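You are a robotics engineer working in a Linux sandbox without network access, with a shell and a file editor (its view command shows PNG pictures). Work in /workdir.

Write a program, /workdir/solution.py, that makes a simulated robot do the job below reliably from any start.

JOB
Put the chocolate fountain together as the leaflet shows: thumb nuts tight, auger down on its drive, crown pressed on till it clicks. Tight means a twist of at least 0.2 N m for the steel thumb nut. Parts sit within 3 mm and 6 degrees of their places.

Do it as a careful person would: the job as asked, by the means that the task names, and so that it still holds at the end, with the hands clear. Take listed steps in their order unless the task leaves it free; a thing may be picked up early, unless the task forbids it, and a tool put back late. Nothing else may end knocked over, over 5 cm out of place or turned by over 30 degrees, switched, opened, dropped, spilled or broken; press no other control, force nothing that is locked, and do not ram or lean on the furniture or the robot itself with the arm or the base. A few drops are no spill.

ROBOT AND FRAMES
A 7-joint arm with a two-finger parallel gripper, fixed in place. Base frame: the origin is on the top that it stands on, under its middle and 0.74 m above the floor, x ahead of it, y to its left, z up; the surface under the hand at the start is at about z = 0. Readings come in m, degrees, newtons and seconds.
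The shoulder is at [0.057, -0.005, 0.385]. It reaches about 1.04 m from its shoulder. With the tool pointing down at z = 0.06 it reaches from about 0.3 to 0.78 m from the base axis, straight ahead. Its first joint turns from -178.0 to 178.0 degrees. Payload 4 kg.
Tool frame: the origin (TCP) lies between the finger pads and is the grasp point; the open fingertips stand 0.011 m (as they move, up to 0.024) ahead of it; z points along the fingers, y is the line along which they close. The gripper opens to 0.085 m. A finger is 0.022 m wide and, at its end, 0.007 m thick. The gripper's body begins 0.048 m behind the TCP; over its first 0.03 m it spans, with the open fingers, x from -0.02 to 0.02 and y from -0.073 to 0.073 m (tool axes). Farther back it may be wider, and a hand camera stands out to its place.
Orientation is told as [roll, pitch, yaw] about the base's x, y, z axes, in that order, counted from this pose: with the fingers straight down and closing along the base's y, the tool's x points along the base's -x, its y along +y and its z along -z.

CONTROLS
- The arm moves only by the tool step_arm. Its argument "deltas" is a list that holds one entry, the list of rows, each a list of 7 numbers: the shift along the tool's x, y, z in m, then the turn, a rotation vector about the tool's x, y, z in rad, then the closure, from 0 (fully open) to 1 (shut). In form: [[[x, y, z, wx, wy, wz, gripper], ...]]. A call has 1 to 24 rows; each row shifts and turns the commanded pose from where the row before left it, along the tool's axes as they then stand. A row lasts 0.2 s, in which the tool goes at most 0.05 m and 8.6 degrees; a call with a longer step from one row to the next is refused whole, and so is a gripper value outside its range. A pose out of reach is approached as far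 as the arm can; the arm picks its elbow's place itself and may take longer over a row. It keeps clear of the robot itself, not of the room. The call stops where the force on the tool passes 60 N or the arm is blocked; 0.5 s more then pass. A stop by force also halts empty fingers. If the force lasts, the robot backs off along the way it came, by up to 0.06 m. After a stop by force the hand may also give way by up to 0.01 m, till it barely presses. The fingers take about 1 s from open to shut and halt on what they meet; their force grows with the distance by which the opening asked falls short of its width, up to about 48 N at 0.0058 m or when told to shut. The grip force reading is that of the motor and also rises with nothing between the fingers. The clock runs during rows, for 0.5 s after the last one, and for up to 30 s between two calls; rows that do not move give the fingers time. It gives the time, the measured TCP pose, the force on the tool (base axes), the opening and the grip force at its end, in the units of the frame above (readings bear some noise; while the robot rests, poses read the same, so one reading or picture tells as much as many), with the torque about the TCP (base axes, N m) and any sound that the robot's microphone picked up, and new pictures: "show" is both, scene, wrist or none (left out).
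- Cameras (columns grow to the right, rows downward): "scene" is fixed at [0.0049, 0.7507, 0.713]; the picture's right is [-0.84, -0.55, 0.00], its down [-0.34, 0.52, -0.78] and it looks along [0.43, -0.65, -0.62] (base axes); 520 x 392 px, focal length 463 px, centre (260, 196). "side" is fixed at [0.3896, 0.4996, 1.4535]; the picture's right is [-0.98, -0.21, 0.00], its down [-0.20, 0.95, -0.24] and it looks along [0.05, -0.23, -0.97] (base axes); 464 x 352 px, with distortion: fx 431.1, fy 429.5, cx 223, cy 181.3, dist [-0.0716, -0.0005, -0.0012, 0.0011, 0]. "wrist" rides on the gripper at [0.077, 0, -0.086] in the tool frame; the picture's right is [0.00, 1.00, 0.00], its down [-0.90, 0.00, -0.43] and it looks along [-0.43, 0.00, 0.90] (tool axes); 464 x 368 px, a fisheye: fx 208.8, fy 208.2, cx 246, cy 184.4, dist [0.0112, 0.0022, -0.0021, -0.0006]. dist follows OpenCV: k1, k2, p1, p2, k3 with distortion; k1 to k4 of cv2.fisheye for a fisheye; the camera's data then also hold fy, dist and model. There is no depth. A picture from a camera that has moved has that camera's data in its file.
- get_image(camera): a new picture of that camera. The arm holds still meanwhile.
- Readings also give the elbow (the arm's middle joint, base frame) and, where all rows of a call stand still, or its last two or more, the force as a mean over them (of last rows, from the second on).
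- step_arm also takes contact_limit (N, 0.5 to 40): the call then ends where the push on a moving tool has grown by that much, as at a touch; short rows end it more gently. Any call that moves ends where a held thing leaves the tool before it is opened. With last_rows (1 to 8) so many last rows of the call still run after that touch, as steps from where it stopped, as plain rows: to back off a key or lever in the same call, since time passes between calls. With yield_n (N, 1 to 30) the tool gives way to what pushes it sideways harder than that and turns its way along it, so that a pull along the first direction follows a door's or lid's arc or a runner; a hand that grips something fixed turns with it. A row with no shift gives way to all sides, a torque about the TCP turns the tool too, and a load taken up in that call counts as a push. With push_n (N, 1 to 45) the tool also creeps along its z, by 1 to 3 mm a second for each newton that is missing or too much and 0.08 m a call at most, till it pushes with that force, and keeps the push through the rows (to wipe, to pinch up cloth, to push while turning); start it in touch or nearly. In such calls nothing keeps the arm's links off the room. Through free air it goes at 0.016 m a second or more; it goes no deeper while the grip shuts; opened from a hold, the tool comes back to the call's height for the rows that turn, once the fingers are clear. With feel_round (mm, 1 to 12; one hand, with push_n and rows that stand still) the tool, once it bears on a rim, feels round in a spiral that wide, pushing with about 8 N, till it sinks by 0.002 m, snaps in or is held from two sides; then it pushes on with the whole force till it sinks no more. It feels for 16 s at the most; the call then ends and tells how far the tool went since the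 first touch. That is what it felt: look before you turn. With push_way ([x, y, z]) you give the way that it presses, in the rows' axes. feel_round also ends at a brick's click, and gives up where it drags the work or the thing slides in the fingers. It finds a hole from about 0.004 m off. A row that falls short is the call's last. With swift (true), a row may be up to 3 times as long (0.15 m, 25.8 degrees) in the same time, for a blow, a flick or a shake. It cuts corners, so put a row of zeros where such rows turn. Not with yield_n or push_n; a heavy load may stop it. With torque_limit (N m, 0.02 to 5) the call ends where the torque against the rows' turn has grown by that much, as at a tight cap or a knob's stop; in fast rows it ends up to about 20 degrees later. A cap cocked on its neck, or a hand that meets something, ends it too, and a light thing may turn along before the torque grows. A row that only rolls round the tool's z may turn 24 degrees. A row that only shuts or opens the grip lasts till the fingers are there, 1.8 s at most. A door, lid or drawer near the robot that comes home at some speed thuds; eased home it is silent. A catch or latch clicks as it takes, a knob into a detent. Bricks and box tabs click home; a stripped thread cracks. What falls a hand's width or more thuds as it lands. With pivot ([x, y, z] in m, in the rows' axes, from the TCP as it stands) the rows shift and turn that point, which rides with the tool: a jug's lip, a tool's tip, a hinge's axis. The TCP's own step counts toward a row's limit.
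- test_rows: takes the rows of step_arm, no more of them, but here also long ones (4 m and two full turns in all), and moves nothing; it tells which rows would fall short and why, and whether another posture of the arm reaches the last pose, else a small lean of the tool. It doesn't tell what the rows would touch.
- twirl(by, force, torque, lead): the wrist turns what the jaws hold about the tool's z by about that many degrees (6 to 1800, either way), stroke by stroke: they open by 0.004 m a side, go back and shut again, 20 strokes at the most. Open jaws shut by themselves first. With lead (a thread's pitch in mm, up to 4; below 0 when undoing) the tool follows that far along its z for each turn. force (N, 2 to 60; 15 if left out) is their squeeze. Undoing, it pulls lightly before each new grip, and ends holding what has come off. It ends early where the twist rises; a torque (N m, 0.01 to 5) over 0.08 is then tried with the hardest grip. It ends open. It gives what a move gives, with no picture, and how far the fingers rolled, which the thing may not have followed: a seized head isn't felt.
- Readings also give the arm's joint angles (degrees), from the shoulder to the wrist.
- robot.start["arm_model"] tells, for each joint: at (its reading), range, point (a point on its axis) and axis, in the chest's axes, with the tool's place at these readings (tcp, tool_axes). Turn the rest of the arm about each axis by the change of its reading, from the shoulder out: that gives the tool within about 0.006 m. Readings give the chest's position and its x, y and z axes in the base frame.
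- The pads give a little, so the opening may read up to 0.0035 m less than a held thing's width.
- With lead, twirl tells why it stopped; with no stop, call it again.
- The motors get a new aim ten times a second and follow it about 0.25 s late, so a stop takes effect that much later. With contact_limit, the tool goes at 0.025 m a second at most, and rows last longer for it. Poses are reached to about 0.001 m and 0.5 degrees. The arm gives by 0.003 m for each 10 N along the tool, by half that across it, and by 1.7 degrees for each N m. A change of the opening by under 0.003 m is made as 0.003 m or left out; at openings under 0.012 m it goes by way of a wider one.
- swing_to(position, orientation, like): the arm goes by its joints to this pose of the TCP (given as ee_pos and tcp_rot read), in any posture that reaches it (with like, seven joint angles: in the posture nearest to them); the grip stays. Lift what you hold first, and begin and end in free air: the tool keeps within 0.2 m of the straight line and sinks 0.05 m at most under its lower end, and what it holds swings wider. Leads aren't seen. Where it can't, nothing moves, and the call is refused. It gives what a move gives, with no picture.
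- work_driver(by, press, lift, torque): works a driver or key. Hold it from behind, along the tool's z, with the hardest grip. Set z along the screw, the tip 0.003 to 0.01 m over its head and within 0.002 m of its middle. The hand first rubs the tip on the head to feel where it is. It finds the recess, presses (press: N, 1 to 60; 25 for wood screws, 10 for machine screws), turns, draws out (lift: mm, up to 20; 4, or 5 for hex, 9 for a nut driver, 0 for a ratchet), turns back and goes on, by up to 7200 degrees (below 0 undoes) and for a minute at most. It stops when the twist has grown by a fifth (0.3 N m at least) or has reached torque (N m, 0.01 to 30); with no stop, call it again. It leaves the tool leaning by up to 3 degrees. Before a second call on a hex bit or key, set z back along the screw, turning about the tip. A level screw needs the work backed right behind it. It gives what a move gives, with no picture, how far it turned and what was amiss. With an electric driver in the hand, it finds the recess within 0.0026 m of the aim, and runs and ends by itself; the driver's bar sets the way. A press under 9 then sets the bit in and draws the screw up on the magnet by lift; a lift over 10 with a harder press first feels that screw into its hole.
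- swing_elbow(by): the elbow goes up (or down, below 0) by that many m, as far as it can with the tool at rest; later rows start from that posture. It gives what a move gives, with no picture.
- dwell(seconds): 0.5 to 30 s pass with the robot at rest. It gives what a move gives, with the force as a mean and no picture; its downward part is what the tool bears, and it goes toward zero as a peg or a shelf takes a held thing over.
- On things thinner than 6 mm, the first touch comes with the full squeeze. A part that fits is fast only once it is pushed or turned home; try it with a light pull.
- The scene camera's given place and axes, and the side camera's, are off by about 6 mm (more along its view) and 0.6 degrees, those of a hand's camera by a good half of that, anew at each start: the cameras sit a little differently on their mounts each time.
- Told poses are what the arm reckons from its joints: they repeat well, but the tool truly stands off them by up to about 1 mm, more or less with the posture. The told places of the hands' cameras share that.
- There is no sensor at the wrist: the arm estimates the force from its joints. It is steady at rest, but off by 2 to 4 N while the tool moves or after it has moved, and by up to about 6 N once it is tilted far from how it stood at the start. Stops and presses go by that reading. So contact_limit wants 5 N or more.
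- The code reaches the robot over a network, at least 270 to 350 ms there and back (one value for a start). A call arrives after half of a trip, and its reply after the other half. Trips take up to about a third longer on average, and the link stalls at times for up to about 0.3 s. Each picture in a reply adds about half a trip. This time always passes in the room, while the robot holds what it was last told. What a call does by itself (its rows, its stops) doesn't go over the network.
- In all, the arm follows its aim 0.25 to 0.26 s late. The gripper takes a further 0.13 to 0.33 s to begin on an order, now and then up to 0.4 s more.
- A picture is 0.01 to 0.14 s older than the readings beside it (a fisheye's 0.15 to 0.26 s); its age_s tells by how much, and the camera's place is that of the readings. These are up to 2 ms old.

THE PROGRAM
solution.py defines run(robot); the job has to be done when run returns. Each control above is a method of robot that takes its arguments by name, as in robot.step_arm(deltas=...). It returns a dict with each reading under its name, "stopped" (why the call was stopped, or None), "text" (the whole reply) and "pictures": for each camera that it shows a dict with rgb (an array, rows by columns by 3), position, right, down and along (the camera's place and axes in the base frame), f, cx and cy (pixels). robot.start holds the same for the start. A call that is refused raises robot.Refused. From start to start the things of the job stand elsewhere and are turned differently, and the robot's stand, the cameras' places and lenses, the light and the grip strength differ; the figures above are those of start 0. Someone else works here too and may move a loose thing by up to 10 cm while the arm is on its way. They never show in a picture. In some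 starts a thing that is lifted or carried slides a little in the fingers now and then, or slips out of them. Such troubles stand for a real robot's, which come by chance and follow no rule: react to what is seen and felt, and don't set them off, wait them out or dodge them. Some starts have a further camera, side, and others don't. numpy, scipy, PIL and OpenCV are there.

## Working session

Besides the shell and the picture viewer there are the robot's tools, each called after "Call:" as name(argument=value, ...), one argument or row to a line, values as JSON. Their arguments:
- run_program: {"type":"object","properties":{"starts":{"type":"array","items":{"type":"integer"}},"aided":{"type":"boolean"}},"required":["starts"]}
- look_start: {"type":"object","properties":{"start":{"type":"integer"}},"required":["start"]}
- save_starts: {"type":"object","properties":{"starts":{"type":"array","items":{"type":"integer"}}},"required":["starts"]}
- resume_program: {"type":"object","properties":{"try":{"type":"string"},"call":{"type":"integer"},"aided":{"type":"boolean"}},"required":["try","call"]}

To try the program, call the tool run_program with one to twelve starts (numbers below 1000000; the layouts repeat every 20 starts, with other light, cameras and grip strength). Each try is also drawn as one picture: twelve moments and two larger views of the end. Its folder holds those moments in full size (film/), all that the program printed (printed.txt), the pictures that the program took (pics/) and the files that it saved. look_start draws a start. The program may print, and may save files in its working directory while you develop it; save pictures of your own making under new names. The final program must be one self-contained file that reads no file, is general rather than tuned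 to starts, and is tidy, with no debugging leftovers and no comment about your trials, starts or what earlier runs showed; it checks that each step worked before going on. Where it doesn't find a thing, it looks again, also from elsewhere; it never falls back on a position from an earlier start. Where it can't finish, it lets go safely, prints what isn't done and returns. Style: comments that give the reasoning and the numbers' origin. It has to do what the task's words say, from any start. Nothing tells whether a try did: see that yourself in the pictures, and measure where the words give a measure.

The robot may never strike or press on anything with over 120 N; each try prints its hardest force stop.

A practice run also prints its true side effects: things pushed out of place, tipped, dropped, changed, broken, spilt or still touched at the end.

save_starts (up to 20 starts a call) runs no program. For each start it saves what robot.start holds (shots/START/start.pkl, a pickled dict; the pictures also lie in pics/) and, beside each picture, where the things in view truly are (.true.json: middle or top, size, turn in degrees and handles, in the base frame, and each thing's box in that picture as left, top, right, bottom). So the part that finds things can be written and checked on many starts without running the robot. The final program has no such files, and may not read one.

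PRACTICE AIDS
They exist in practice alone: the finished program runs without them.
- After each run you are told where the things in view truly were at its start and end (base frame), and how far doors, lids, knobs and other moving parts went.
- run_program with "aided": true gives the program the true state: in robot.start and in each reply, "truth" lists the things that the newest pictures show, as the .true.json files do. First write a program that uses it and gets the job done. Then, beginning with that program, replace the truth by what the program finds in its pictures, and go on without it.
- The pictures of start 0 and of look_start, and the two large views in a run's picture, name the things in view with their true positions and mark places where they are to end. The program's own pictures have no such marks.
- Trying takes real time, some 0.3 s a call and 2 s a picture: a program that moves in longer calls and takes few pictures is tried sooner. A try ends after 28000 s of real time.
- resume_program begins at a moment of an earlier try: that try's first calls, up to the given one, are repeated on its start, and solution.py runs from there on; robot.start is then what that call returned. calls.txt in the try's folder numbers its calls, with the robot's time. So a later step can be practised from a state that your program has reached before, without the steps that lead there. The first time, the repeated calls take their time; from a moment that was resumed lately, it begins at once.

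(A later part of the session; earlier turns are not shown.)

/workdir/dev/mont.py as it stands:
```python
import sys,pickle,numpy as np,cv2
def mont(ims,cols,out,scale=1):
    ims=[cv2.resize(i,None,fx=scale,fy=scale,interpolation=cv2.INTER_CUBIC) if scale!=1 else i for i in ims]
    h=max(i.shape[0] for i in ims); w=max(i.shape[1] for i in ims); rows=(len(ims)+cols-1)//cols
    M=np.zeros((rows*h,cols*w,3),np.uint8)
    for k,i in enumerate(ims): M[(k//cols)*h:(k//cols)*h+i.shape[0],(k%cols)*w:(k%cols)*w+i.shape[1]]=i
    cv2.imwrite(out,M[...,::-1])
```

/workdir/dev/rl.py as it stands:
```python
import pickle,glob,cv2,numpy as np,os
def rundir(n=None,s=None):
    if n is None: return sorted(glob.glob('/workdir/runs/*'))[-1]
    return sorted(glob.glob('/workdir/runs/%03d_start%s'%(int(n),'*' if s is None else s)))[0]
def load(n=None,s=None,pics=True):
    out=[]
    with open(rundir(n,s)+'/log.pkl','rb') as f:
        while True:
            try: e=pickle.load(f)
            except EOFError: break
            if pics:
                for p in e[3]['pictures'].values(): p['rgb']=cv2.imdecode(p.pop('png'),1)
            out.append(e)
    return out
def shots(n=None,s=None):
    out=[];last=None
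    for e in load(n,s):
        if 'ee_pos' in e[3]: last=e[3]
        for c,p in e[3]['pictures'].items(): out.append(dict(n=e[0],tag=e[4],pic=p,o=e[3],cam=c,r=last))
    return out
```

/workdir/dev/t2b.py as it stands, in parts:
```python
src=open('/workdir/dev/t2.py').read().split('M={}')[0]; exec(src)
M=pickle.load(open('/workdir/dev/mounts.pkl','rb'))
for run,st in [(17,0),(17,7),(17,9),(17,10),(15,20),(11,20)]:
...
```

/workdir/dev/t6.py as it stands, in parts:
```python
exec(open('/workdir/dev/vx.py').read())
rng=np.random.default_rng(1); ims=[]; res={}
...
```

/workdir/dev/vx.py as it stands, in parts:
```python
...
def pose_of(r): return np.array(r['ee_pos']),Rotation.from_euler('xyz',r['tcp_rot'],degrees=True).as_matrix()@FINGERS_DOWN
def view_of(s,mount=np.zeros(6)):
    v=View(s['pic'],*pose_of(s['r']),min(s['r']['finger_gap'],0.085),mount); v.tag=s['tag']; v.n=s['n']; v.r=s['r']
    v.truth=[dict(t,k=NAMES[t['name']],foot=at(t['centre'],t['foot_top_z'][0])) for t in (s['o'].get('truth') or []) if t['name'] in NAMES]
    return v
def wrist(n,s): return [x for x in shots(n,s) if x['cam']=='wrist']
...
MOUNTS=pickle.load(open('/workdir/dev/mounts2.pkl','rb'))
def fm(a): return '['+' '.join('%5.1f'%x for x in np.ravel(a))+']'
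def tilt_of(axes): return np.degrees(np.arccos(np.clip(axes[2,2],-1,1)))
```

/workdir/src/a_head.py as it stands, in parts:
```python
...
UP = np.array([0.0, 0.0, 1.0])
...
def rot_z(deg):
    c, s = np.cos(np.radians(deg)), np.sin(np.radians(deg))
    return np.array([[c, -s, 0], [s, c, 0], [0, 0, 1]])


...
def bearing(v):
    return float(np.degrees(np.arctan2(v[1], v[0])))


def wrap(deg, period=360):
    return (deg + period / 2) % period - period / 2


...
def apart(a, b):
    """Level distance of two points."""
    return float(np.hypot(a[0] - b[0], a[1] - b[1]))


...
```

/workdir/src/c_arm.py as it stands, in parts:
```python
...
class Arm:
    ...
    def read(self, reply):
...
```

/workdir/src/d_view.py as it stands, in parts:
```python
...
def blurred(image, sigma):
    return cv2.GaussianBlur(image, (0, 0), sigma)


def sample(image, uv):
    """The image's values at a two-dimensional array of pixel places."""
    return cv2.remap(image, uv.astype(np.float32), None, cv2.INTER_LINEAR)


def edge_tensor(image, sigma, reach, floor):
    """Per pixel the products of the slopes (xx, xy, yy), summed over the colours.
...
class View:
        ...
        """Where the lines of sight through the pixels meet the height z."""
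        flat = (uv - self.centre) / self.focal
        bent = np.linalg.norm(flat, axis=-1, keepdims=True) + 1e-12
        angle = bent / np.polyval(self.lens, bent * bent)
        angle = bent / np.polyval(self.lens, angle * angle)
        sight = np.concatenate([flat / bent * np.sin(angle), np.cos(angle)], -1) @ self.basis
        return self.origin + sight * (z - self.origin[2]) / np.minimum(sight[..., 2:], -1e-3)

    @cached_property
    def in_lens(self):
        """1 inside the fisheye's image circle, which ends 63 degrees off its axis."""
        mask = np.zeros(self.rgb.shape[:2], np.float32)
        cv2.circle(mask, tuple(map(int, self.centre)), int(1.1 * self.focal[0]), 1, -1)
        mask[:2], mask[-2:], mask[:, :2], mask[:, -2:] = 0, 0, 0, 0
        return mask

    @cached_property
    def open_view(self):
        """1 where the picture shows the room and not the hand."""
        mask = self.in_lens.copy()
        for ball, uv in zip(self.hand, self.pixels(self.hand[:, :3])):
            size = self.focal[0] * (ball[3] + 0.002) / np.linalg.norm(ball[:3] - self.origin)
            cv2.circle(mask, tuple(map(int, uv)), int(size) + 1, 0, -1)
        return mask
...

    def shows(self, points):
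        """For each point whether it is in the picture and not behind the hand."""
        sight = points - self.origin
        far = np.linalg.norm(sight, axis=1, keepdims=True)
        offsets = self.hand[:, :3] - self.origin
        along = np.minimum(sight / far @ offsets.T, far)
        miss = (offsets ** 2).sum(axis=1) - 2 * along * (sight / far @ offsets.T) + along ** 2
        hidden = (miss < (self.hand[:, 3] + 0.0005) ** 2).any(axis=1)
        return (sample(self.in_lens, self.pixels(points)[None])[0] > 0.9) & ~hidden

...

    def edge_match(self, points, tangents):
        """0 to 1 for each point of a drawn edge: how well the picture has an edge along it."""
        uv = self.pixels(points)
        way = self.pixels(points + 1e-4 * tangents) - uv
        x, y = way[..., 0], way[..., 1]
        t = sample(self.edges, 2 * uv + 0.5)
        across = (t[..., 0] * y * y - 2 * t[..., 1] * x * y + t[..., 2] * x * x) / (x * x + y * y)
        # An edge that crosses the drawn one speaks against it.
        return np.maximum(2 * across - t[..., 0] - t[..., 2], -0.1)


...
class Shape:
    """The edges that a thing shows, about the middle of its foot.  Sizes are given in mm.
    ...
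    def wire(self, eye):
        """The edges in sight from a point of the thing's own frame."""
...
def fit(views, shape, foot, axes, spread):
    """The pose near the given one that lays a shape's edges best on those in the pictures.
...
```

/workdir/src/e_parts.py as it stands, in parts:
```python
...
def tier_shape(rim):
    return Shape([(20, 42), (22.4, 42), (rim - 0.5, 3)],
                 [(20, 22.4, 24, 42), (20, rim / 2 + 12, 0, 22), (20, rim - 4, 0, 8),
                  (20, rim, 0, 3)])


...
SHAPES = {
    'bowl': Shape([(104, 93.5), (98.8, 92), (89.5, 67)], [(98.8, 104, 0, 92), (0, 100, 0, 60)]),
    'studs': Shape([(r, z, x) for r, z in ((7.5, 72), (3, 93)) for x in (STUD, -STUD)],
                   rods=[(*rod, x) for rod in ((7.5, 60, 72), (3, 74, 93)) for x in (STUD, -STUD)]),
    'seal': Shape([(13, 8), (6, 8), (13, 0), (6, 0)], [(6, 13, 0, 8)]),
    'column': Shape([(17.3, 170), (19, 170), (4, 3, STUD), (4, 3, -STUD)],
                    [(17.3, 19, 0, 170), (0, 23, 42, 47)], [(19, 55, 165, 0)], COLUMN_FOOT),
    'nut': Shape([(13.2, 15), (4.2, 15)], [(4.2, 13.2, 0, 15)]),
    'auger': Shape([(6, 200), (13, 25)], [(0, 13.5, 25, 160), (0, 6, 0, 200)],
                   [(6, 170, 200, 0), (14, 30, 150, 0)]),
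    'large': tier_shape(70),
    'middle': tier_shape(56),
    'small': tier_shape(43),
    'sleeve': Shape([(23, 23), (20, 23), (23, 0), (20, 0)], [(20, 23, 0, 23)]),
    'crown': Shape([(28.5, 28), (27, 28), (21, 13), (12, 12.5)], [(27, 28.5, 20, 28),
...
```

View /workdir/v/a.png

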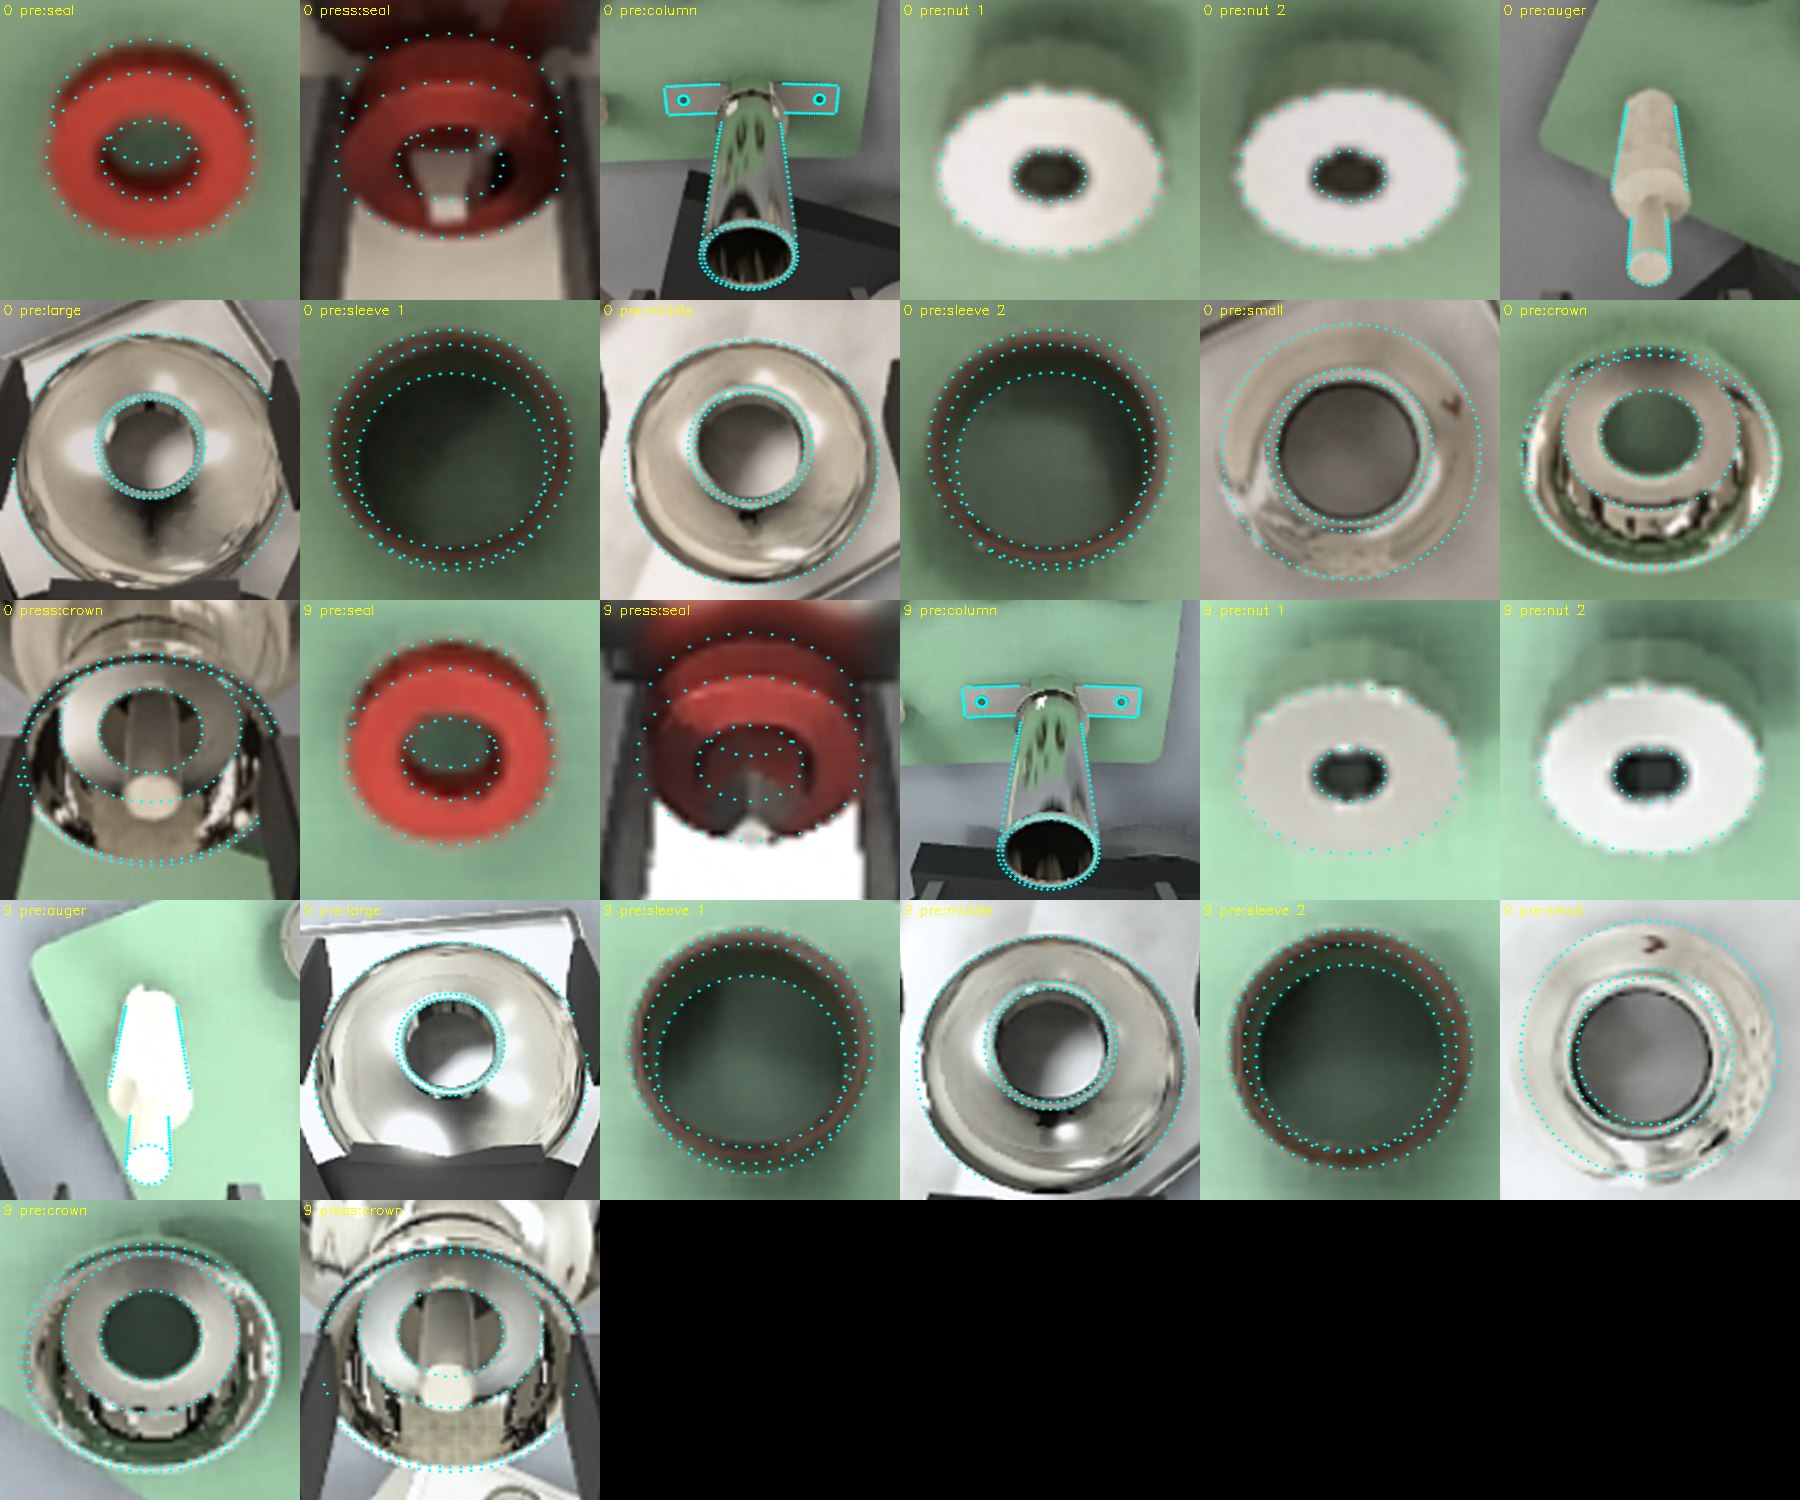

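```bash
cd /workdir && cat > dev/t7.py <<'E'
exec(open('/workdir/dev/vx.py').read())
M1=pickle.load(open('/workdir/dev/mounts.pkl','rb')); M1.update(MOUNTS)
def tier(rim): return [(20,42),(22.4,42),(20,24),(rim-.5,3)]
C={'large':tier(70),'middle':tier(56),'small':tier(43.5),'auger':[(6,200),(14,25)],'sleeve':[(23,23),(20,23),(23,0),(20,0)],'seal':[(13,8),(6,8),(13,0),(6,0)],'nut':[(13.2,15),(4.2,15),(13.2,5)]}
acc={};cnt={}
DR=np.arange(-2,2.01,.25); DZ=np.arange(-8,8.01,1)
for run,st in [(17,0),(17,7),(17,9),(17,10),(10,20),(10,22),(10,29),(10,32),(15,20)]:
    for s in wrist(run,st):
        tag=s['tag']
        if not tag.startswith(('cal','pre:','at:','held','tray','over','near','auger')): continue
        v=view_of(s,M1[run,st])
        for t in v.truth:
            k=t['k']
            if k not in C or t['tilt']>1: continue
            top=t['foot']+t['size'][2]*UP
            if np.linalg.norm(top-v.origin)>(0.45 if tag.startswith('tray') else .25): continue
            if t['foot'][2]>.05 and not (k in tag and tag.startswith(('held','over'))): continue
            base=SHAPES[k]; sh=Shape(C[k],base.body*1000,base.rods*1000)
            P=fit([v],sh,t['foot'],np.eye(3),(.6,.6,.3,0,0,0))
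            if P.score<.25: continue
            for i,c in enumerate(C[k]):
                w=Shape([c],base.body*1000).wire(v.origin-P.foot); w=w[v.shows(P.foot+w[:,:3])] if len(w) else w
                if not len(w): continue
                rad=np.c_[w[:,:2]/np.linalg.norm(w[:,:2],axis=1)[:,None],0*w[:,0]]
                pts=P.foot+w[:,:3]+DR[None,:,None,None]*rad/1000+DZ[:,None,None,None]*UP/1000
                m=v.edge_match(pts.reshape(-1,len(w),3),w[:,3:]).sum(1).reshape(len(DZ),len(DR))
                acc[k,i]=acc.get((k,i),0)+m; cnt[k,i]=cnt.get((k,i),0)+len(w)
for (k,i),m in sorted(acc.items()):
    m=m/cnt[k,i]; a,b=np.unravel_index(m.argmax(),m.shape)
    print(k,C[k][i],'now %.2f'%m[8,8],'best %.2f'%m.max(),(C[k][i][0]+DR[b],C[k][i][1]+DZ[a]),'same z %.2f'%m[8].max(),C[k][i][0]+DR[m[8].argmax()],cnt[k,i])
E
python3 dev/t7.py | sed 's/np.float64//g'
```

```text
auger (6, 200) now 0.41 best 0.41 ((6.0), (200.0)) same z 0.41 6.0 790
auger (14, 25) now 0.27 best 0.36 ((14.5), (33.0)) same z 0.27 14.0 940
large (20, 42) now 0.48 best 0.50 ((19.75), (42.0)) same z 0.50 19.75 1664
large (22.4, 42) now 0.31 best 0.38 ((20.4), (41.0)) same z 0.35 20.4 1856
large (20, 24) now 0.32 best 0.33 ((19.25), (26.0)) same z 0.32 20.0 941
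large (69.5, 3) now 0.55 best 0.56 ((69.25), (3.0)) same z 0.56 69.25 1937
middle (20, 42) now 0.46 best 0.47 ((19.75), (42.0)) same z 0.47 19.75 1768
middle (22.4, 42) now 0.29 best 0.39 ((20.4), (45.0)) same z 0.35 20.4 1972
middle (20, 24) now 0.36 best 0.37 ((19.5), (26.0)) same z 0.36 20.0 1068
middle (55.5, 3) now 0.56 best 0.56 ((55.5), (3.0)) same z 0.56 55.5 2272
nut (13.2, 15) now 0.68 best 0.68 ((13.2), (15.0)) same z 0.68 13.2 4836
nut (4.2, 15) now 0.75 best 0.77 ((4.45), (15.0)) same z 0.77 4.45 2818
nut (13.2, 5) now 0.29 best 0.51 ((12.7), (13.0)) same z 0.30 12.95 2349
seal (13, 8) now 0.69 best 0.70 ((12.75), (8.0)) same z 0.70 12.75 1703
seal (6, 8) now 0.59 best 0.69 ((6.5), (7.0)) same z 0.66 6.5 1037
seal (13, 0) now 0.68 best 0.72 ((13.0), (1.0)) same z 0.71 12.75 832
seal (6, 0) now 0.23 best 0.72 ((6.5), (7.0)) same z 0.38 7.0 423
sleeve (23, 23) now 0.59 best 0.59 ((23.0), (23.0)) same z 0.59 23.0 10010
sleeve (20, 23) now 0.34 best 0.42 ((19.5), (22.0)) same z 0.35 19.75 8864
sleeve (23, 0) now 0.63 best 0.68 ((22.75), (0.0)) same z 0.68 22.75 4060
sleeve (20, 0) now 0.48 best 0.53 ((19.75), (1.0)) same z 0.48 20.0 4502
small (20, 42) now 0.48 best 0.51 ((19.75), (42.0)) same z 0.51 19.75 2428
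small (22.4, 42) now 0.24 best 0.43 ((20.4), (40.0)) same z 0.36 20.4 2703
small (20, 24) now 0.32 best 0.32 ((20.0), (24.0)) same z 0.32 20.0 1615
small (43.0, 3) now 0.35 best 0.35 ((43.0), (3.0)) same z 0.35 43.0 3085
```

```bash
cd /workdir && python3 - <<'E'
s=open('src/e_parts.py').read()
s=s.replace("[(20, 42), (22.4, 42), (rim - 0.5, 3)]","[(19.8, 42), (22.4, 42), (19.8, 24.5), (rim - 0.5, 3)]").replace("[(20, 22.4, 24, 42), (20, rim / 2 + 12, 0, 22), (20, rim - 4, 0, 8),\n                  (20, rim, 0, 3)]","[(19.8, 22.4, 24.5, 42), (20, rim / 2 + 12, 0, 22), (20, rim - 4, 0, 8),\n                  (20, rim, 0, 3)]")
s=s.replace("tier_shape(43)","tier_shape(43.5)").replace("Shape([(13, 8), (6, 8), (13, 0), (6, 0)], [(6, 13, 0, 8)])","Shape([(12.8, 8), (6.5, 7.5), (12.8, 0), (6.5, 0)], [(6.5, 12.8, 0, 7.5)])")
s=s.replace("[(13.2, 15), (4.2, 15)], [(4.2, 13.2, 0, 15)]","[(13.2, 15), (4.4, 15)], [(4.4, 13.2, 0, 15)]").replace("[(6, 200), (13, 25)], [(0, 13.5, 25, 160)","[(6, 200), (14.3, 33)], [(0, 13.8, 33, 160)").replace("(14, 30, 150, 0)","(14, 36, 150, 0)")
s=s.replace("Shape([(23, 23), (20, 23), (23, 0), (20, 0)], [(20, 23, 0, 23)])","Shape([(23, 23), (19.8, 23), (22.8, 0), (19.8, 0)], [(19.8, 22.8, 0, 23)])")
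open('src/e_parts.py','w').write(s)
E
python3 dev/t6.py pre: large,middle,small,auger; python3 dev/t6.py held; python3 dev/t6.py over
```

```text
auger   [ -0.0  -0.6   0.0] s0.69 | [  2.1  -0.5   0.0] s0.44 | [  0.4   0.5   0.0] s0.54 | [ -0.1   0.5   0.0] s0.59
large   [ -0.3   0.1   0.0] s0.45 | [ -0.4   1.0   0.0] s0.40 | [ -0.0   0.1  -0.0] s0.40 | [ -1.1  -0.2   0.0] s0.44
middle  [ -0.4  -0.4   0.0] s0.47 | [  0.4   0.4   0.0] s0.47 | [ -0.4   0.1   0.0] s0.50 | [ -0.4  -0.1   0.0] s0.44
small   [  0.1  -1.2   0.0] s0.32 | [  0.1  -0.0   0.0] s0.32 | [  1.1   0.1   0.0] s0.30 | [  0.2  -0.2   0.0] s0.32
seal    [ -2.8   0.2  -1.8] s0.48 t3.6/0 | [ -1.0  -0.0  -1.5] s0.49 t3.1/0 | [ -1.7  -0.5  -1.4] s0.56 t1.4/0 | [ -1.9   0.4  -0.7] s0.52 t0.6/0
column  [ -0.0  -0.1   1.3] s0.51 t0.2/0 y0.1 | [ -2.9  -1.2  -2.5] s0.48 t1.0/0 y0.6 | [ -0.8   0.6  -1.1] s0.52 t0.5/0 y0.2 | [ -0.9  -1.0   0.4] s0.50 t0.2/0 y0.3
nut     [ -1.5  -0.3  -0.8] s0.77 t1.4/0 | [  0.1   0.5   0.0] s0.80 t0.6/0 | [ -1.9  -1.4  -1.0] s0.55 t1.2/0 | [ -2.2   0.2  -1.5] s0.65 t1.2/0
nut     [ -1.1   0.7  -0.1] s0.60 t1.7/0 | [ -1.2   0.7  -0.8] s0.65 t0.5/0 | [ -1.7   1.1  -0.6] s0.69 t1.0/0
auger   [  3.2  -0.9   3.8] s0.49 t0.9/0 | [  2.6   0.3   2.3] s0.42 t0.6/0 | [  1.0   0.3   0.2] s0.49 t0.5/0 | [  1.2   0.4   0.9] s0.51 t0.4/0
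large   [  0.2  -0.4  -2.5] s0.50 t1.4/0 | [  0.7   0.3  -1.7] s0.47 t1.0/0 | [  1.0  -0.2  -1.9] s0.50 t0.6/0 | [  0.5  -0.3  -2.4] s0.49 t1.2/0
sleeve  [  1.1  -0.5   0.0] s0.61 t1.2/0 | [ -0.5  -0.0  -0.7] s0.60 t0.8/0 | [  1.5   0.3  -0.4] s0.54 t0.7/0 | [  0.6  -0.1   2.4] s0.48 t1.6/0
sleeve  [  0.0  -0.3  -0.5] s0.54 t0.5/0 | [  0.1  -0.5  -1.6] s0.60 t0.5/0 | [  0.4   0.1  -0.9] s0.61 t0.6/0 | [ -0.3   0.2  -1.4] s0.64 t0.2/0
middle  [  0.3  -1.1  -1.6] s0.56 t1.2/0 | [  0.9   0.4  -2.1] s0.51 t1.9/0 | [  0.2  -0.7  -3.1] s0.54 t2.0/0 | [  0.3   0.4  -2.2] s0.50 t2.2/0
small   [ -0.6  -1.0  -1.2] s0.44 t2.9/0 | [  0.8  -0.2  -1.5] s0.40 t3.3/0 | [  0.2  -0.5  -2.3] s0.43 t3.5/0 | [ -0.2   0.3  -2.3] s0.42 t4.1/0
crown   [ -0.5  -0.6   0.2] s0.42 t0.1/0 | [ -0.0   0.2   0.7] s0.44 t0.6/0 | [ -0.4   0.2  -0.1] s0.42 t0.3/0 | [ -0.7  -0.1   0.4] s0.44 t0.1/0
seal    [ -2.9  -0.2  -2.0] s0.49 t2.4/0 | [ -1.1  -0.6  -1.9] s0.52 t3.5/0 | [ -2.7   0.3  -1.7] s0.51 t3.1/0 | [ -1.8   0.2  -1.2] s0.47 t2.5/0
column  [  0.1  -0.0   1.1] s0.46 t0.2/0 y0.1 | [  0.3  -0.8  -0.4] s0.45 t0.4/0 y0.3 | [ -0.8   0.5  -0.6] s0.41 t0.3/0 y0.6 | [  0.3  -0.0   0.9] s0.46 t0.2/0 y1.1
nut     [ -1.3   0.3  -0.5] s0.76 t1.2/0 | [ -1.8  -0.9  -0.6] s0.61 t0.5/0 | [ -3.7   0.7  -2.0] s0.51 t2.6/0 | [ -1.7  -0.4  -0.5] s0.55 t1.3/0
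nut     [ -0.7  -0.5   0.1] s0.63 t0.3/0 | [ -1.1   0.2   0.0] s0.69 t0.3/0 | [ -2.6  -0.6  -0.8] s0.68 t1.1/0
auger   [  1.6  -0.3   2.7] s0.40 t1.2/0 | [  2.4   0.9   1.6] s0.39 t1.0/0 | [  1.7   0.5  -0.2] s0.39 t0.8/0 | [  1.7   0.4   1.8] s0.44 t0.2/0
large   [  0.1  -0.1  -1.9] s0.40 t1.4/0 | [  1.2  -0.1  -2.3] s0.47 t0.5/0 | [  0.6   0.1  -2.6] s0.46 t1.6/0 | [  0.3   0.4  -2.3] s0.45 t1.3/0
sleeve  [  0.5  -0.3  -0.3] s0.48 t1.1/0 | [ -2.9   3.4  -0.5] s0.13 t1.1/0 | [  1.5  -0.1  -1.0] s0.47 t1.2/0 | [  0.3   0.8   0.1] s0.16 t1.6/0
sleeve  [  0.2  -0.4   0.0] s0.44 t0.7/0 | [  4.3   2.4  -2.5] s0.38 t4.3/0 | [  1.1  -0.2  -1.5] s0.53 t1.9/0 | [  5.4  -0.1  -3.4] s0.34 t2.5/0
middle  [  0.9  -0.2  -4.8] s0.39 t2.7/0 | [  1.3  -0.0  -2.9] s0.43 t2.6/0 | [  1.0   0.2  -3.5] s0.41 t2.3/0 | [ -0.2   0.3  -2.2] s0.40 t1.8/0
small   [  0.5  -0.8   6.4] s0.41 t3.1/0 | [ -2.6   0.5  -3.0] s0.31 t2.0/1 | [  1.0   0.2  -2.4] s0.36 t1.5/0 | [  1.5   0.5  -2.0] s0.36 t2.0/1
crown   [  0.1  -1.1   0.2] s0.39 t0.1/0 | [ -0.2   0.0  -0.0] s0.39 t0.4/0 | [ -0.4  -0.4  -0.4] s0.41 t0.2/0 | [ -0.4   0.0   0.0] s0.40 t0.4/0
```

View /workdir/v/a.png

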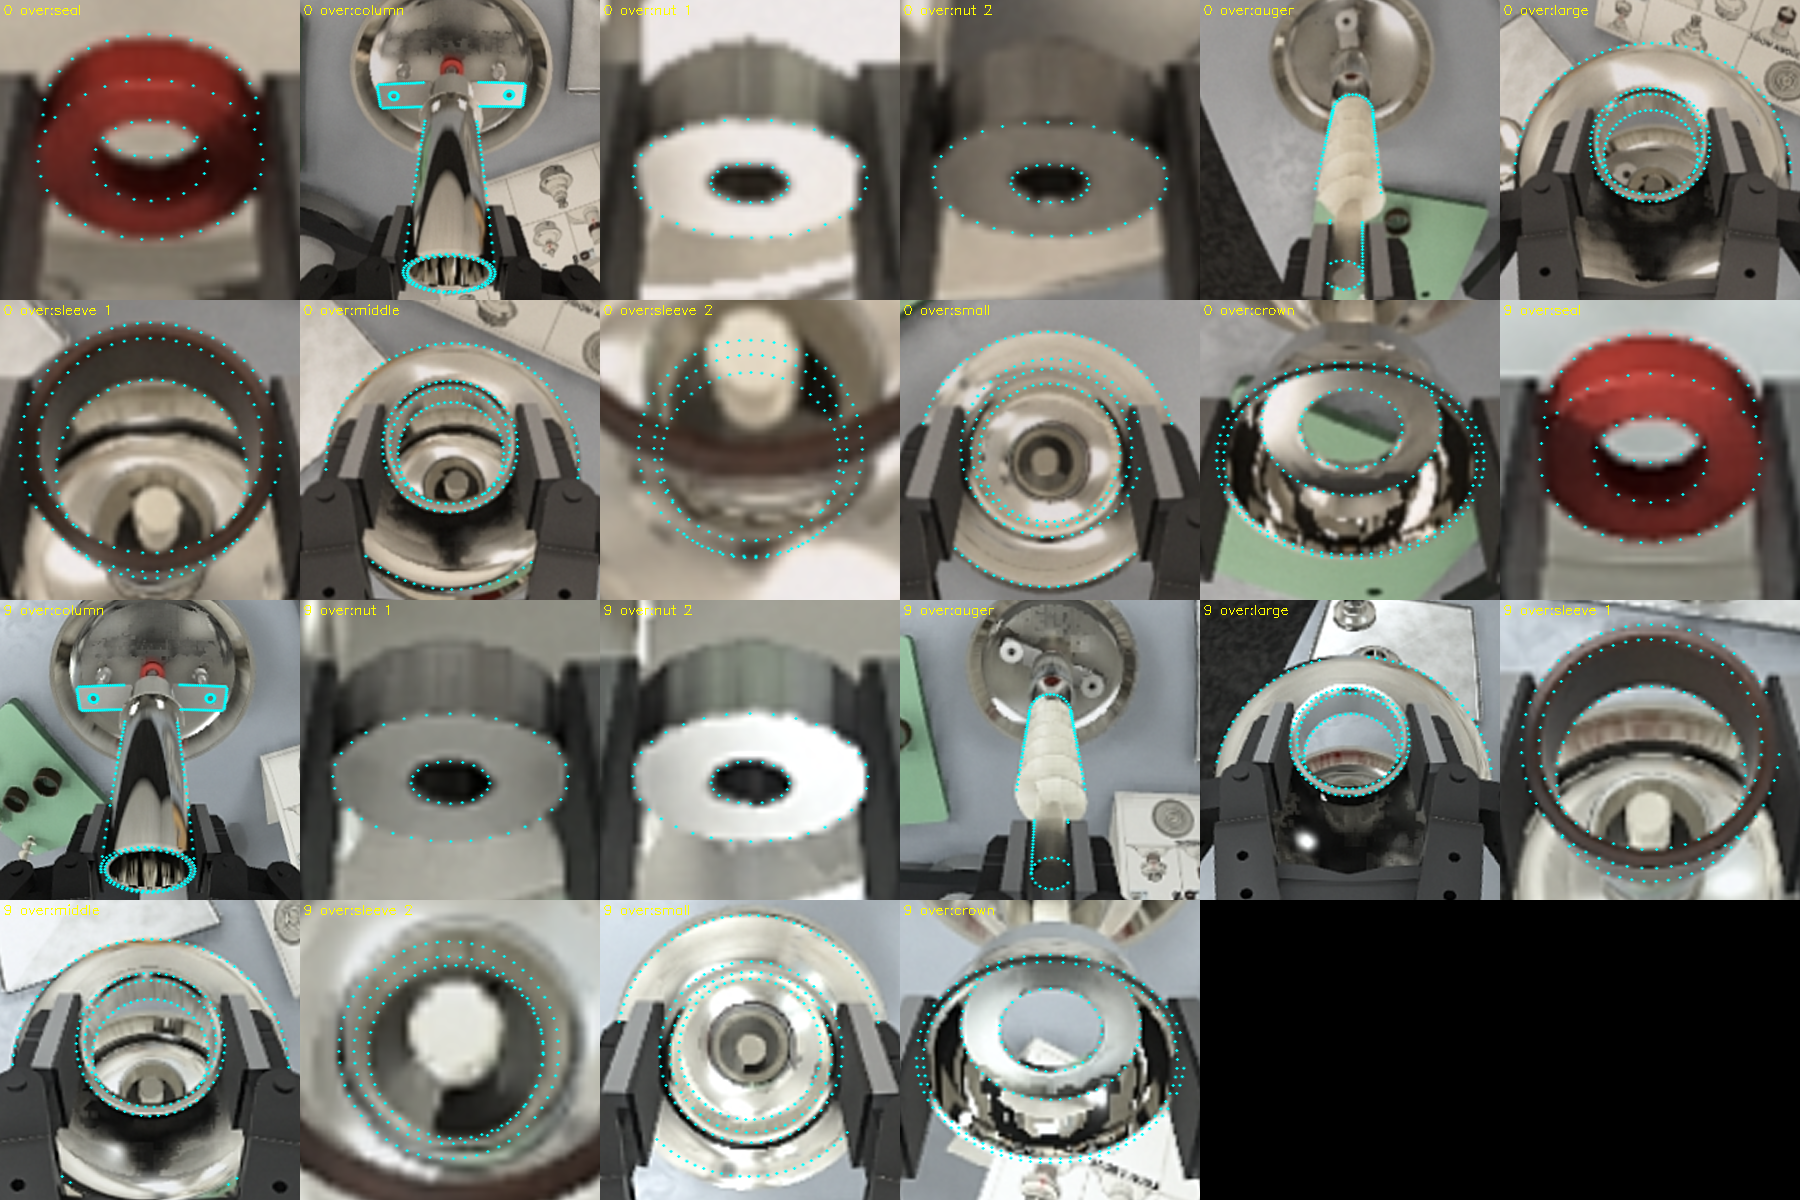

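```bash
cd /workdir && cat > dev/t8.py <<'E'
exec(open('/workdir/dev/vx.py').read())
rng=np.random.default_rng(1); res={}
EN={'large':.0245,'middle':.0245,'small':.0245}
for run,st in [(17,0),(17,7),(17,9),(17,10)]:
    seen=set()
    for s in wrist(run,st):
        if not s['tag'].startswith(('held','over','near')) or s['tag'] in seen: continue
        seen.add(s['tag']); k=s['tag'].split(':')[1].split()[0]
        v=view_of(s,MOUNTS[run,st]); p,a=pose_of(s['r'])
        T=[t for t in v.truth if t['k']==k]
        if not T: continue
        t=min(T,key=lambda t:np.linalg.norm(t['foot']-p))
        ax=rot_z(bearing(a[:,0]))
        if k=='column':
            ax=rot_z(bearing(a[:,1])); sp=(.5,.3,3,1.5,.2,1)
        else: sp=(.3,.5,3,.3,1.5 if k=='auger' else 2,0)
        P=fit([v],SHAPES[k],t['foot']+rng.normal()*.002*UP,ax,sp)
        h=EN.get(k,0); e=(P.foot+h*P.axes[:,2]-t['foot']-h*UP)@rot_z(bearing(a[:,0]))*1000
        res.setdefault(k,[]).append([*e,P.score,tilt_of(P.axes),wrap(bearing(P.axes[:,0])-t['yaw'],180)*(k=='column')])
for k,r in res.items():
    r=np.array(r); print(k.ljust(7),len(r),'mean',fm(r.mean(0)),'sd',fm(r.std(0)),'max',fm(abs(r).max(0)),'minscore %.2f'%r[:,3].min())
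E
python3 dev/t8.py
```

```text
seal    12 mean [ -0.5  -0.1   0.0   0.5   1.8   0.0] sd [  0.2   0.3   0.8   0.0   0.9   0.0] max [  0.8   0.5   1.9   0.5   3.5   0.0] minscore 0.41
column  12 mean [ -0.2  -0.2   0.5   0.4   0.3   0.4] sd [  0.5   0.3   0.7   0.0   0.2   0.3] max [  1.1   0.9   1.6   0.5   0.7   1.1] minscore 0.39
nut     21 mean [ -0.2   0.0   0.0   0.6   0.7   0.0] sd [  0.2   0.6   0.4   0.1   0.5   0.0] max [  0.7   1.6   1.0   0.8   1.9   0.0] minscore 0.41
auger   12 mean [  1.4   0.2  -0.7   0.4   0.9   0.0] sd [  1.6   0.6   1.2   0.1   0.5   0.0] max [  3.8   0.8   2.7   0.5   1.8   0.0] minscore 0.31
large   12 mean [  0.3  -0.0  -1.6   0.4   1.0   0.0] sd [  0.2   0.3   0.6   0.0   0.3   0.0] max [  0.6   0.5   2.4   0.5   1.4   0.0] minscore 0.38
sleeve  24 mean [  0.5  -0.1  -0.5   0.5   0.9   0.0] sd [  0.5   0.3   1.0   0.1   0.6   0.0] max [  1.3   0.5   2.4   0.6   2.1   0.0] minscore 0.38
middle  12 mean [  0.3  -0.1  -2.1   0.4   1.8   0.0] sd [  0.3   0.4   0.6   0.1   0.5   0.0] max [  0.8   1.0   3.3   0.5   2.4   0.0] minscore 0.36
small   12 mean [ -0.1  -0.1  -1.2   0.4   3.5   0.0] sd [  0.3   0.4   1.1   0.0   1.1   0.0] max [  0.7   1.0   2.6   0.4   5.0   0.0] minscore 0.31
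crown   12 mean [ -0.1  -0.2   0.4   0.4   0.2   0.0] sd [  0.1   0.5   0.3   0.0   0.1   0.0] max [  0.2   1.1   0.8   0.4   0.5   0.0] minscore 0.38
```

```bash
cd /workdir
python3 - <<'E'
s=open('src/d_view.py').read()
s=s.replace('''    def shows(self, points):''','''    @cached_property
    def soft_edges(self):
        """The same with wider edges and without the hand's own, for searching in steps."""
        large = cv2.resize(self.rgb, None, fx=2, fy=2, interpolation=cv2.INTER_CUBIC)
        room = cv2.resize(self.open_view, None, fx=2, fy=2)[..., None]
        return blurred(edge_tensor(large, 1.4, 3, 1.5), 1.2) * room

    def shows(self, points):''')
s=s.replace("def edge_match(self, points, tangents):","def edge_match(self, points, tangents, soft=False):").replace("t = sample(self.edges, 2 * uv + 0.5)","t = sample(self.soft_edges if soft else self.edges, 2 * uv + 0.5)")
s+='''def rough_scores(views, shape, feet, axes=np.eye(3)):
    """Scores of a shape at many places close to each other; what is out of sight counts 0."""
    total = np.zeros(len(feet))
    for view in views:
        wire = shape.wire((view.origin - feet.mean(axis=0)) @ axes)
        wire = wire[::len(wire) // 70 + 1]
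        total += view.edge_match(feet[:, None] + wire[:, :3] @ axes.T, wire[:, 3:] @ axes.T,
                                 soft=True).mean(axis=1)
    return total


def search(views, shape, centre, reach, floor):
    """Likely places for the foot of a round, upright shape, the best first.

    floor gives for level places the height at which it would stand, or nan where it cannot be.
    """
    step = 0.007 * min(np.linalg.norm(view.origin - centre) for view in views)    # 1.5 pixels
    ticks = np.arange(-reach, reach, step)
    grid = np.dstack(np.meshgrid(centre[0] + ticks, centre[1] + ticks, 0.0, indexing='ij'))
    grid[..., 2] = floor(grid[..., :2])
    scores = np.zeros(grid.shape[:2])
    for i, j in itertools.product(range(0, len(ticks), 24), repeat=2):
        tile, free = scores[i:i + 24, j:j + 24], np.isfinite(grid[i:i + 24, j:j + 24, 2])
        if free.any():
            tile[free] = rough_scores(views, shape, grid[i:i + 24, j:j + 24][free])
    peaks = (scores == maximum_filter(scores, 7)) & (scores > 0.4 * scores.max())
    return grid[peaks][np.argsort(-scores[peaks])]


def best_turn(views, shape, foot):
    """The axes at which a shape that is the same after half a turn fits best."""
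    return max((rot_z(yaw) for yaw in range(0, 180, 2)),
               key=lambda axes: rough_scores(views, shape, foot[None], axes)[0])


'''
open('src/d_view.py','w').write(s)
s=open('src/e_parts.py').read()
s=s.replace("    'nut':","    'tube': Shape([(17.3, 170), (19, 170)], [(17.3, 19, 0, 170)], [(19, 55, 165, 0)]),\n    'nut':")
open('src/e_parts.py','w').write(s)
E
cat > dev/t9.py <<'E'
exec(open('/workdir/dev/vx.py').read())
import time
M1=pickle.load(open('/workdir/dev/mounts.pkl','rb')); M1.update(MOUNTS)
tags=sys.argv[1].split(','); kinds=sys.argv[2].split(','); cal=int(sys.argv[3])
for run,st in [(17,0),(17,7),(17,9),(17,10),(10,20),(10,22),(10,29),(10,32)]:
    V=[view_of(s,M1[run,st]*cal) for s in wrist(run,st) if s['tag'] in tags]
    if 'survey' in tags and len(sys.argv)>4: V=[v for i,v in enumerate(V) if i!=1-int(sys.argv[4]) or v.tag!='survey']
    out=[]; t0=time.time()
    for k in kinds:
        T={tuple(t['foot']):t for v in V for t in v.truth if t['k']==('column' if k=='tube' else k)}
        if not T: out.append(k+' none'); continue
        F=np.array(list(T)); z=F[0,2]
        c=search(V,SHAPES[k],F[0]+[.05,.05,0],.3,lambda xy:np.full(xy.shape[:-1],z))
        P=[fit(V,SHAPES[k],f,np.eye(3),(2,2,0,0,0,0)) for f in c[:6]]
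        ok=[min(apart(p.foot,f) for f in F)<.012 for p in P]
        out.append(f"{k} {[i for i,o in enumerate(ok) if o]} "+'/'.join('%.0f'%(100*p.score) for p,o in zip(P,ok) if o)+' vs %.0f'%(100*max([p.score for p,o in zip(P,ok) if not o],default=0)))
    print(st,len(V),' | '.join(out),'%.0fs'%(time.time()-t0))
E
python3 dev/t9.py board seal,nut,sleeve,crown,tube,auger 0; python3 dev/t9.py survey bowl 0 0;  python3 dev/t9.py tray large,middle,small 1
```

```text
0 1 seal [0] 67 vs 53 | nut [0, 2] 79/74 vs 71 | sleeve [0, 1] 46/47 vs 28 | crown [0] 40 vs 33 | tube [3] 27 vs 30 | auger [0] 39 vs 30 4s
7 1 seal [0] 59 vs 48 | nut [0, 1] 65/76 vs 59 | sleeve [0, 1] 44/40 vs 30 | crown [0] 41 vs 33 | tube [1] 26 vs 30 | auger [0] 44 vs 28 4s
9 1 seal [0] 55 vs 40 | nut [0, 2] 71/55 vs 59 | sleeve [0, 1] 40/43 vs 31 | crown [0] 38 vs 33 | tube [5] 20 vs 31 | auger [0] 46 vs 25 4s
10 1 seal [0] 58 vs 46 | nut [0, 2] 74/63 vs 61 | sleeve [0, 1] 40/40 vs 31 | crown [0] 35 vs 27 | tube [5] 21 vs 33 | auger [0] 51 vs 27 4s
20 1 seal [0] 74 vs 60 | nut [1, 2] 83/80 vs 78 | sleeve [0, 1] 51/42 vs 26 | crown [0] 36 vs 37 | tube [0] 40 vs 28 | auger [1] 44 vs 26 4s
22 1 seal [0] 66 vs 53 | nut [0, 2] 76/77 vs 69 | sleeve [0, 1] 48/44 vs 22 | crown [3, 5] 32/19 vs 36 | tube [0] 39 vs 26 | auger [0] 50 vs 30 4s
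29 1 seal [0] 68 vs 57 | nut [1, 2] 81/67 vs 71 | sleeve [0, 1] 50/45 vs 22 | crown [0] 35 vs 30 | tube [2] 27 vs 31 | auger [0] 51 vs 62 4s
32 1 seal [0] 79 vs 56 | nut [1, 2] 76/76 vs 79 | sleeve [0, 1] 49/44 vs 29 | crown [0] 39 vs 32 | tube [2] 27 vs 25 | auger [0] 58 vs 23 4s
0 1 bowl [0] 47 vs 19 1s
7 1 bowl [0] 41 vs 12 1s
9 1 bowl [0] 43 vs 20 1s
10 1 bowl [0] 39 vs 24 1s
20 1 bowl [0] 49 vs 19 1s
22 1 bowl [0] 51 vs 0 0s
29 1 bowl [0] 45 vs 17 1s
32 1 bowl [0] 44 vs 0 0s
0 1 large [0] 46 vs 30 | middle [0] 51 vs 28 | small [0] 42 vs 30 3s
7 1 large [0] 44 vs 25 | middle [0] 47 vs 25 | small [0] 38 vs 21 3s
9 1 large [0] 48 vs 28 | middle [0] 44 vs 29 | small [0] 45 vs 21 2s
10 1 large [0] 42 vs 23 | middle [0] 44 vs 24 | small [0] 41 vs 21 3s
20 1 large [0] 42 vs 32 | middle [0] 49 vs 24 | small [0] 37 vs 29 3s
22 1 large [0] 41 vs 23 | middle [0] 43 vs 22 | small [0] 38 vs 23 3s
29 1 large [0] 42 vs 21 | middle [0] 49 vs 22 | small [0] 40 vs 24 3s
32 1 large [0] 48 vs 27 | middle [0] 50 vs 28 | small [0] 47 vs 29 3s
```

```bash
cd /workdir && python3 dev/t9.py board,cal seal,nut,sleeve,crown,tube,auger 1; python3 dev/t9.py board,survey seal,nut,sleeve,crown,tube,auger 0 0
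```

```text
0 5 seal [0] 71 vs 0 | nut [0, 1] 76/70 vs 33 | sleeve [0, 1] 51/49 vs 18 | crown [0] 38 vs 17 | tube [2] 19 vs 20 | auger [0] 24 vs 19 45s
7 5 seal [0] 66 vs 23 | nut [0, 1] 71/70 vs 34 | sleeve [0, 1, 2] 48/48/48 vs 17 | crown [0] 40 vs 17 | tube [0] 24 vs 16 | auger [0] 31 vs 19 47s
9 5 seal [0] 66 vs 0 | nut [0, 1] 68/65 vs 29 | sleeve [0, 1] 50/50 vs 0 | crown [0] 36 vs 18 | tube [0] 22 vs 13 | auger [0] 31 vs 19 40s
0 2 seal [0] 63 vs 52 | nut [0, 1] 78/72 vs 59 | sleeve [0, 1] 49/38 vs 27 | crown [0] 36 vs 31 | tube [0] 26 vs 25 | auger [0] 38 vs 26 8s
7 2 seal [0] 49 vs 46 | nut [0, 1] 61/70 vs 55 | sleeve [0, 1] 42/37 vs 32 | crown [0] 39 vs 27 | tube [1] 24 vs 30 | auger [0] 39 vs 25 7s
9 2 seal [0] 49 vs 33 | nut [1, 2] 56/58 vs 55 | sleeve [0, 1] 40/43 vs 28 | crown [0] 37 vs 32 | tube [0] 23 vs 28 | auger [0] 48 vs 25 8s
10 2 seal [0] 46 vs 46 | nut [0, 2] 54/57 vs 44 | sleeve [0, 1] 40/38 vs 25 | crown [0] 35 vs 28 | tube [1] 22 vs 29 | auger [0] 40 vs 36 8s
20 2 seal [0] 58 vs 52 | nut [1, 2] 57/60 vs 53 | sleeve [0, 1] 45/38 vs 23 | crown [2] 29 vs 28 | tube [1] 30 vs 23 | auger [0] 35 vs 21 8s
22 2 seal [0, 3] 32/28 vs 28 | nut [1, 2, 3, 4] 38/39/31/31 vs 36 | sleeve [0, 1] 29/29 vs 25 | crown [0] 23 vs 21 | tube [1] 23 vs 21 | auger [0, 1] 30/26 vs 20 8s
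29 2 seal [0] 39 vs 36 | nut [0, 2] 46/38 vs 39 | sleeve [0, 1] 33/31 vs 23 | crown [2] 25 vs 28 | tube [1] 21 vs 24 | auger [0] 31 vs 24 8s
32 2 seal [0] 52 vs 52 | nut [0, 2] 44/45 vs 45 | sleeve [0, 1] 37/35 vs 29 | crown [0] 30 vs 26 | tube [0] 24 vs 20 | auger [0] 31 vs 23 8sTraceback (most recent call last):
  File "/workdir/dev/t9.py", line 14, in <module>
    P=[fit(V,SHAPES[k],f,np.eye(3),(2,2,0,0,0,0)) for f in c[:6]]
       ~~~^^^^^^^^^^^^^^^^^^^^^^^^^^^^^^^^^^^^^^^
  File "/workdir/src/d_view.py", line 172, in fit
    seen = [wire[view.shows(foot + wire[:, :3] @ axes.T)] for view, wire in zip(views, wires)]
                 ~~~~~~~~~~^^^^^^^^^^^^^^^^^^^^^^^^^^^^^
  File "/workdir/src/d_view.py", line 98, in shows
    return (sample(self.in_lens, self.pixels(points)[None])[0] > 0.9) & ~hidden
            ~~~~~~^^^^^^^^^^^^^^^^^^^^^^^^^^^^^^^^^^^^^^^^^
  File "/workdir/src/d_view.py", line 9, in sample
    return cv2.remap(image, uv.astype(np.float32), None, cv2.INTER_LINEAR)
           ~~~~~~~~~^^^^^^^^^^^^^^^^^^^^^^^^^^^^^^^^^^^^^^^^^^^^^^^^^^^^^^
cv2.error: OpenCV(4.12.0) /io/opencv/modules/imgproc/src/imgwarp.cpp:1703: error: (-215:Assertion failed) !_map1.empty() in function 'remap'
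```

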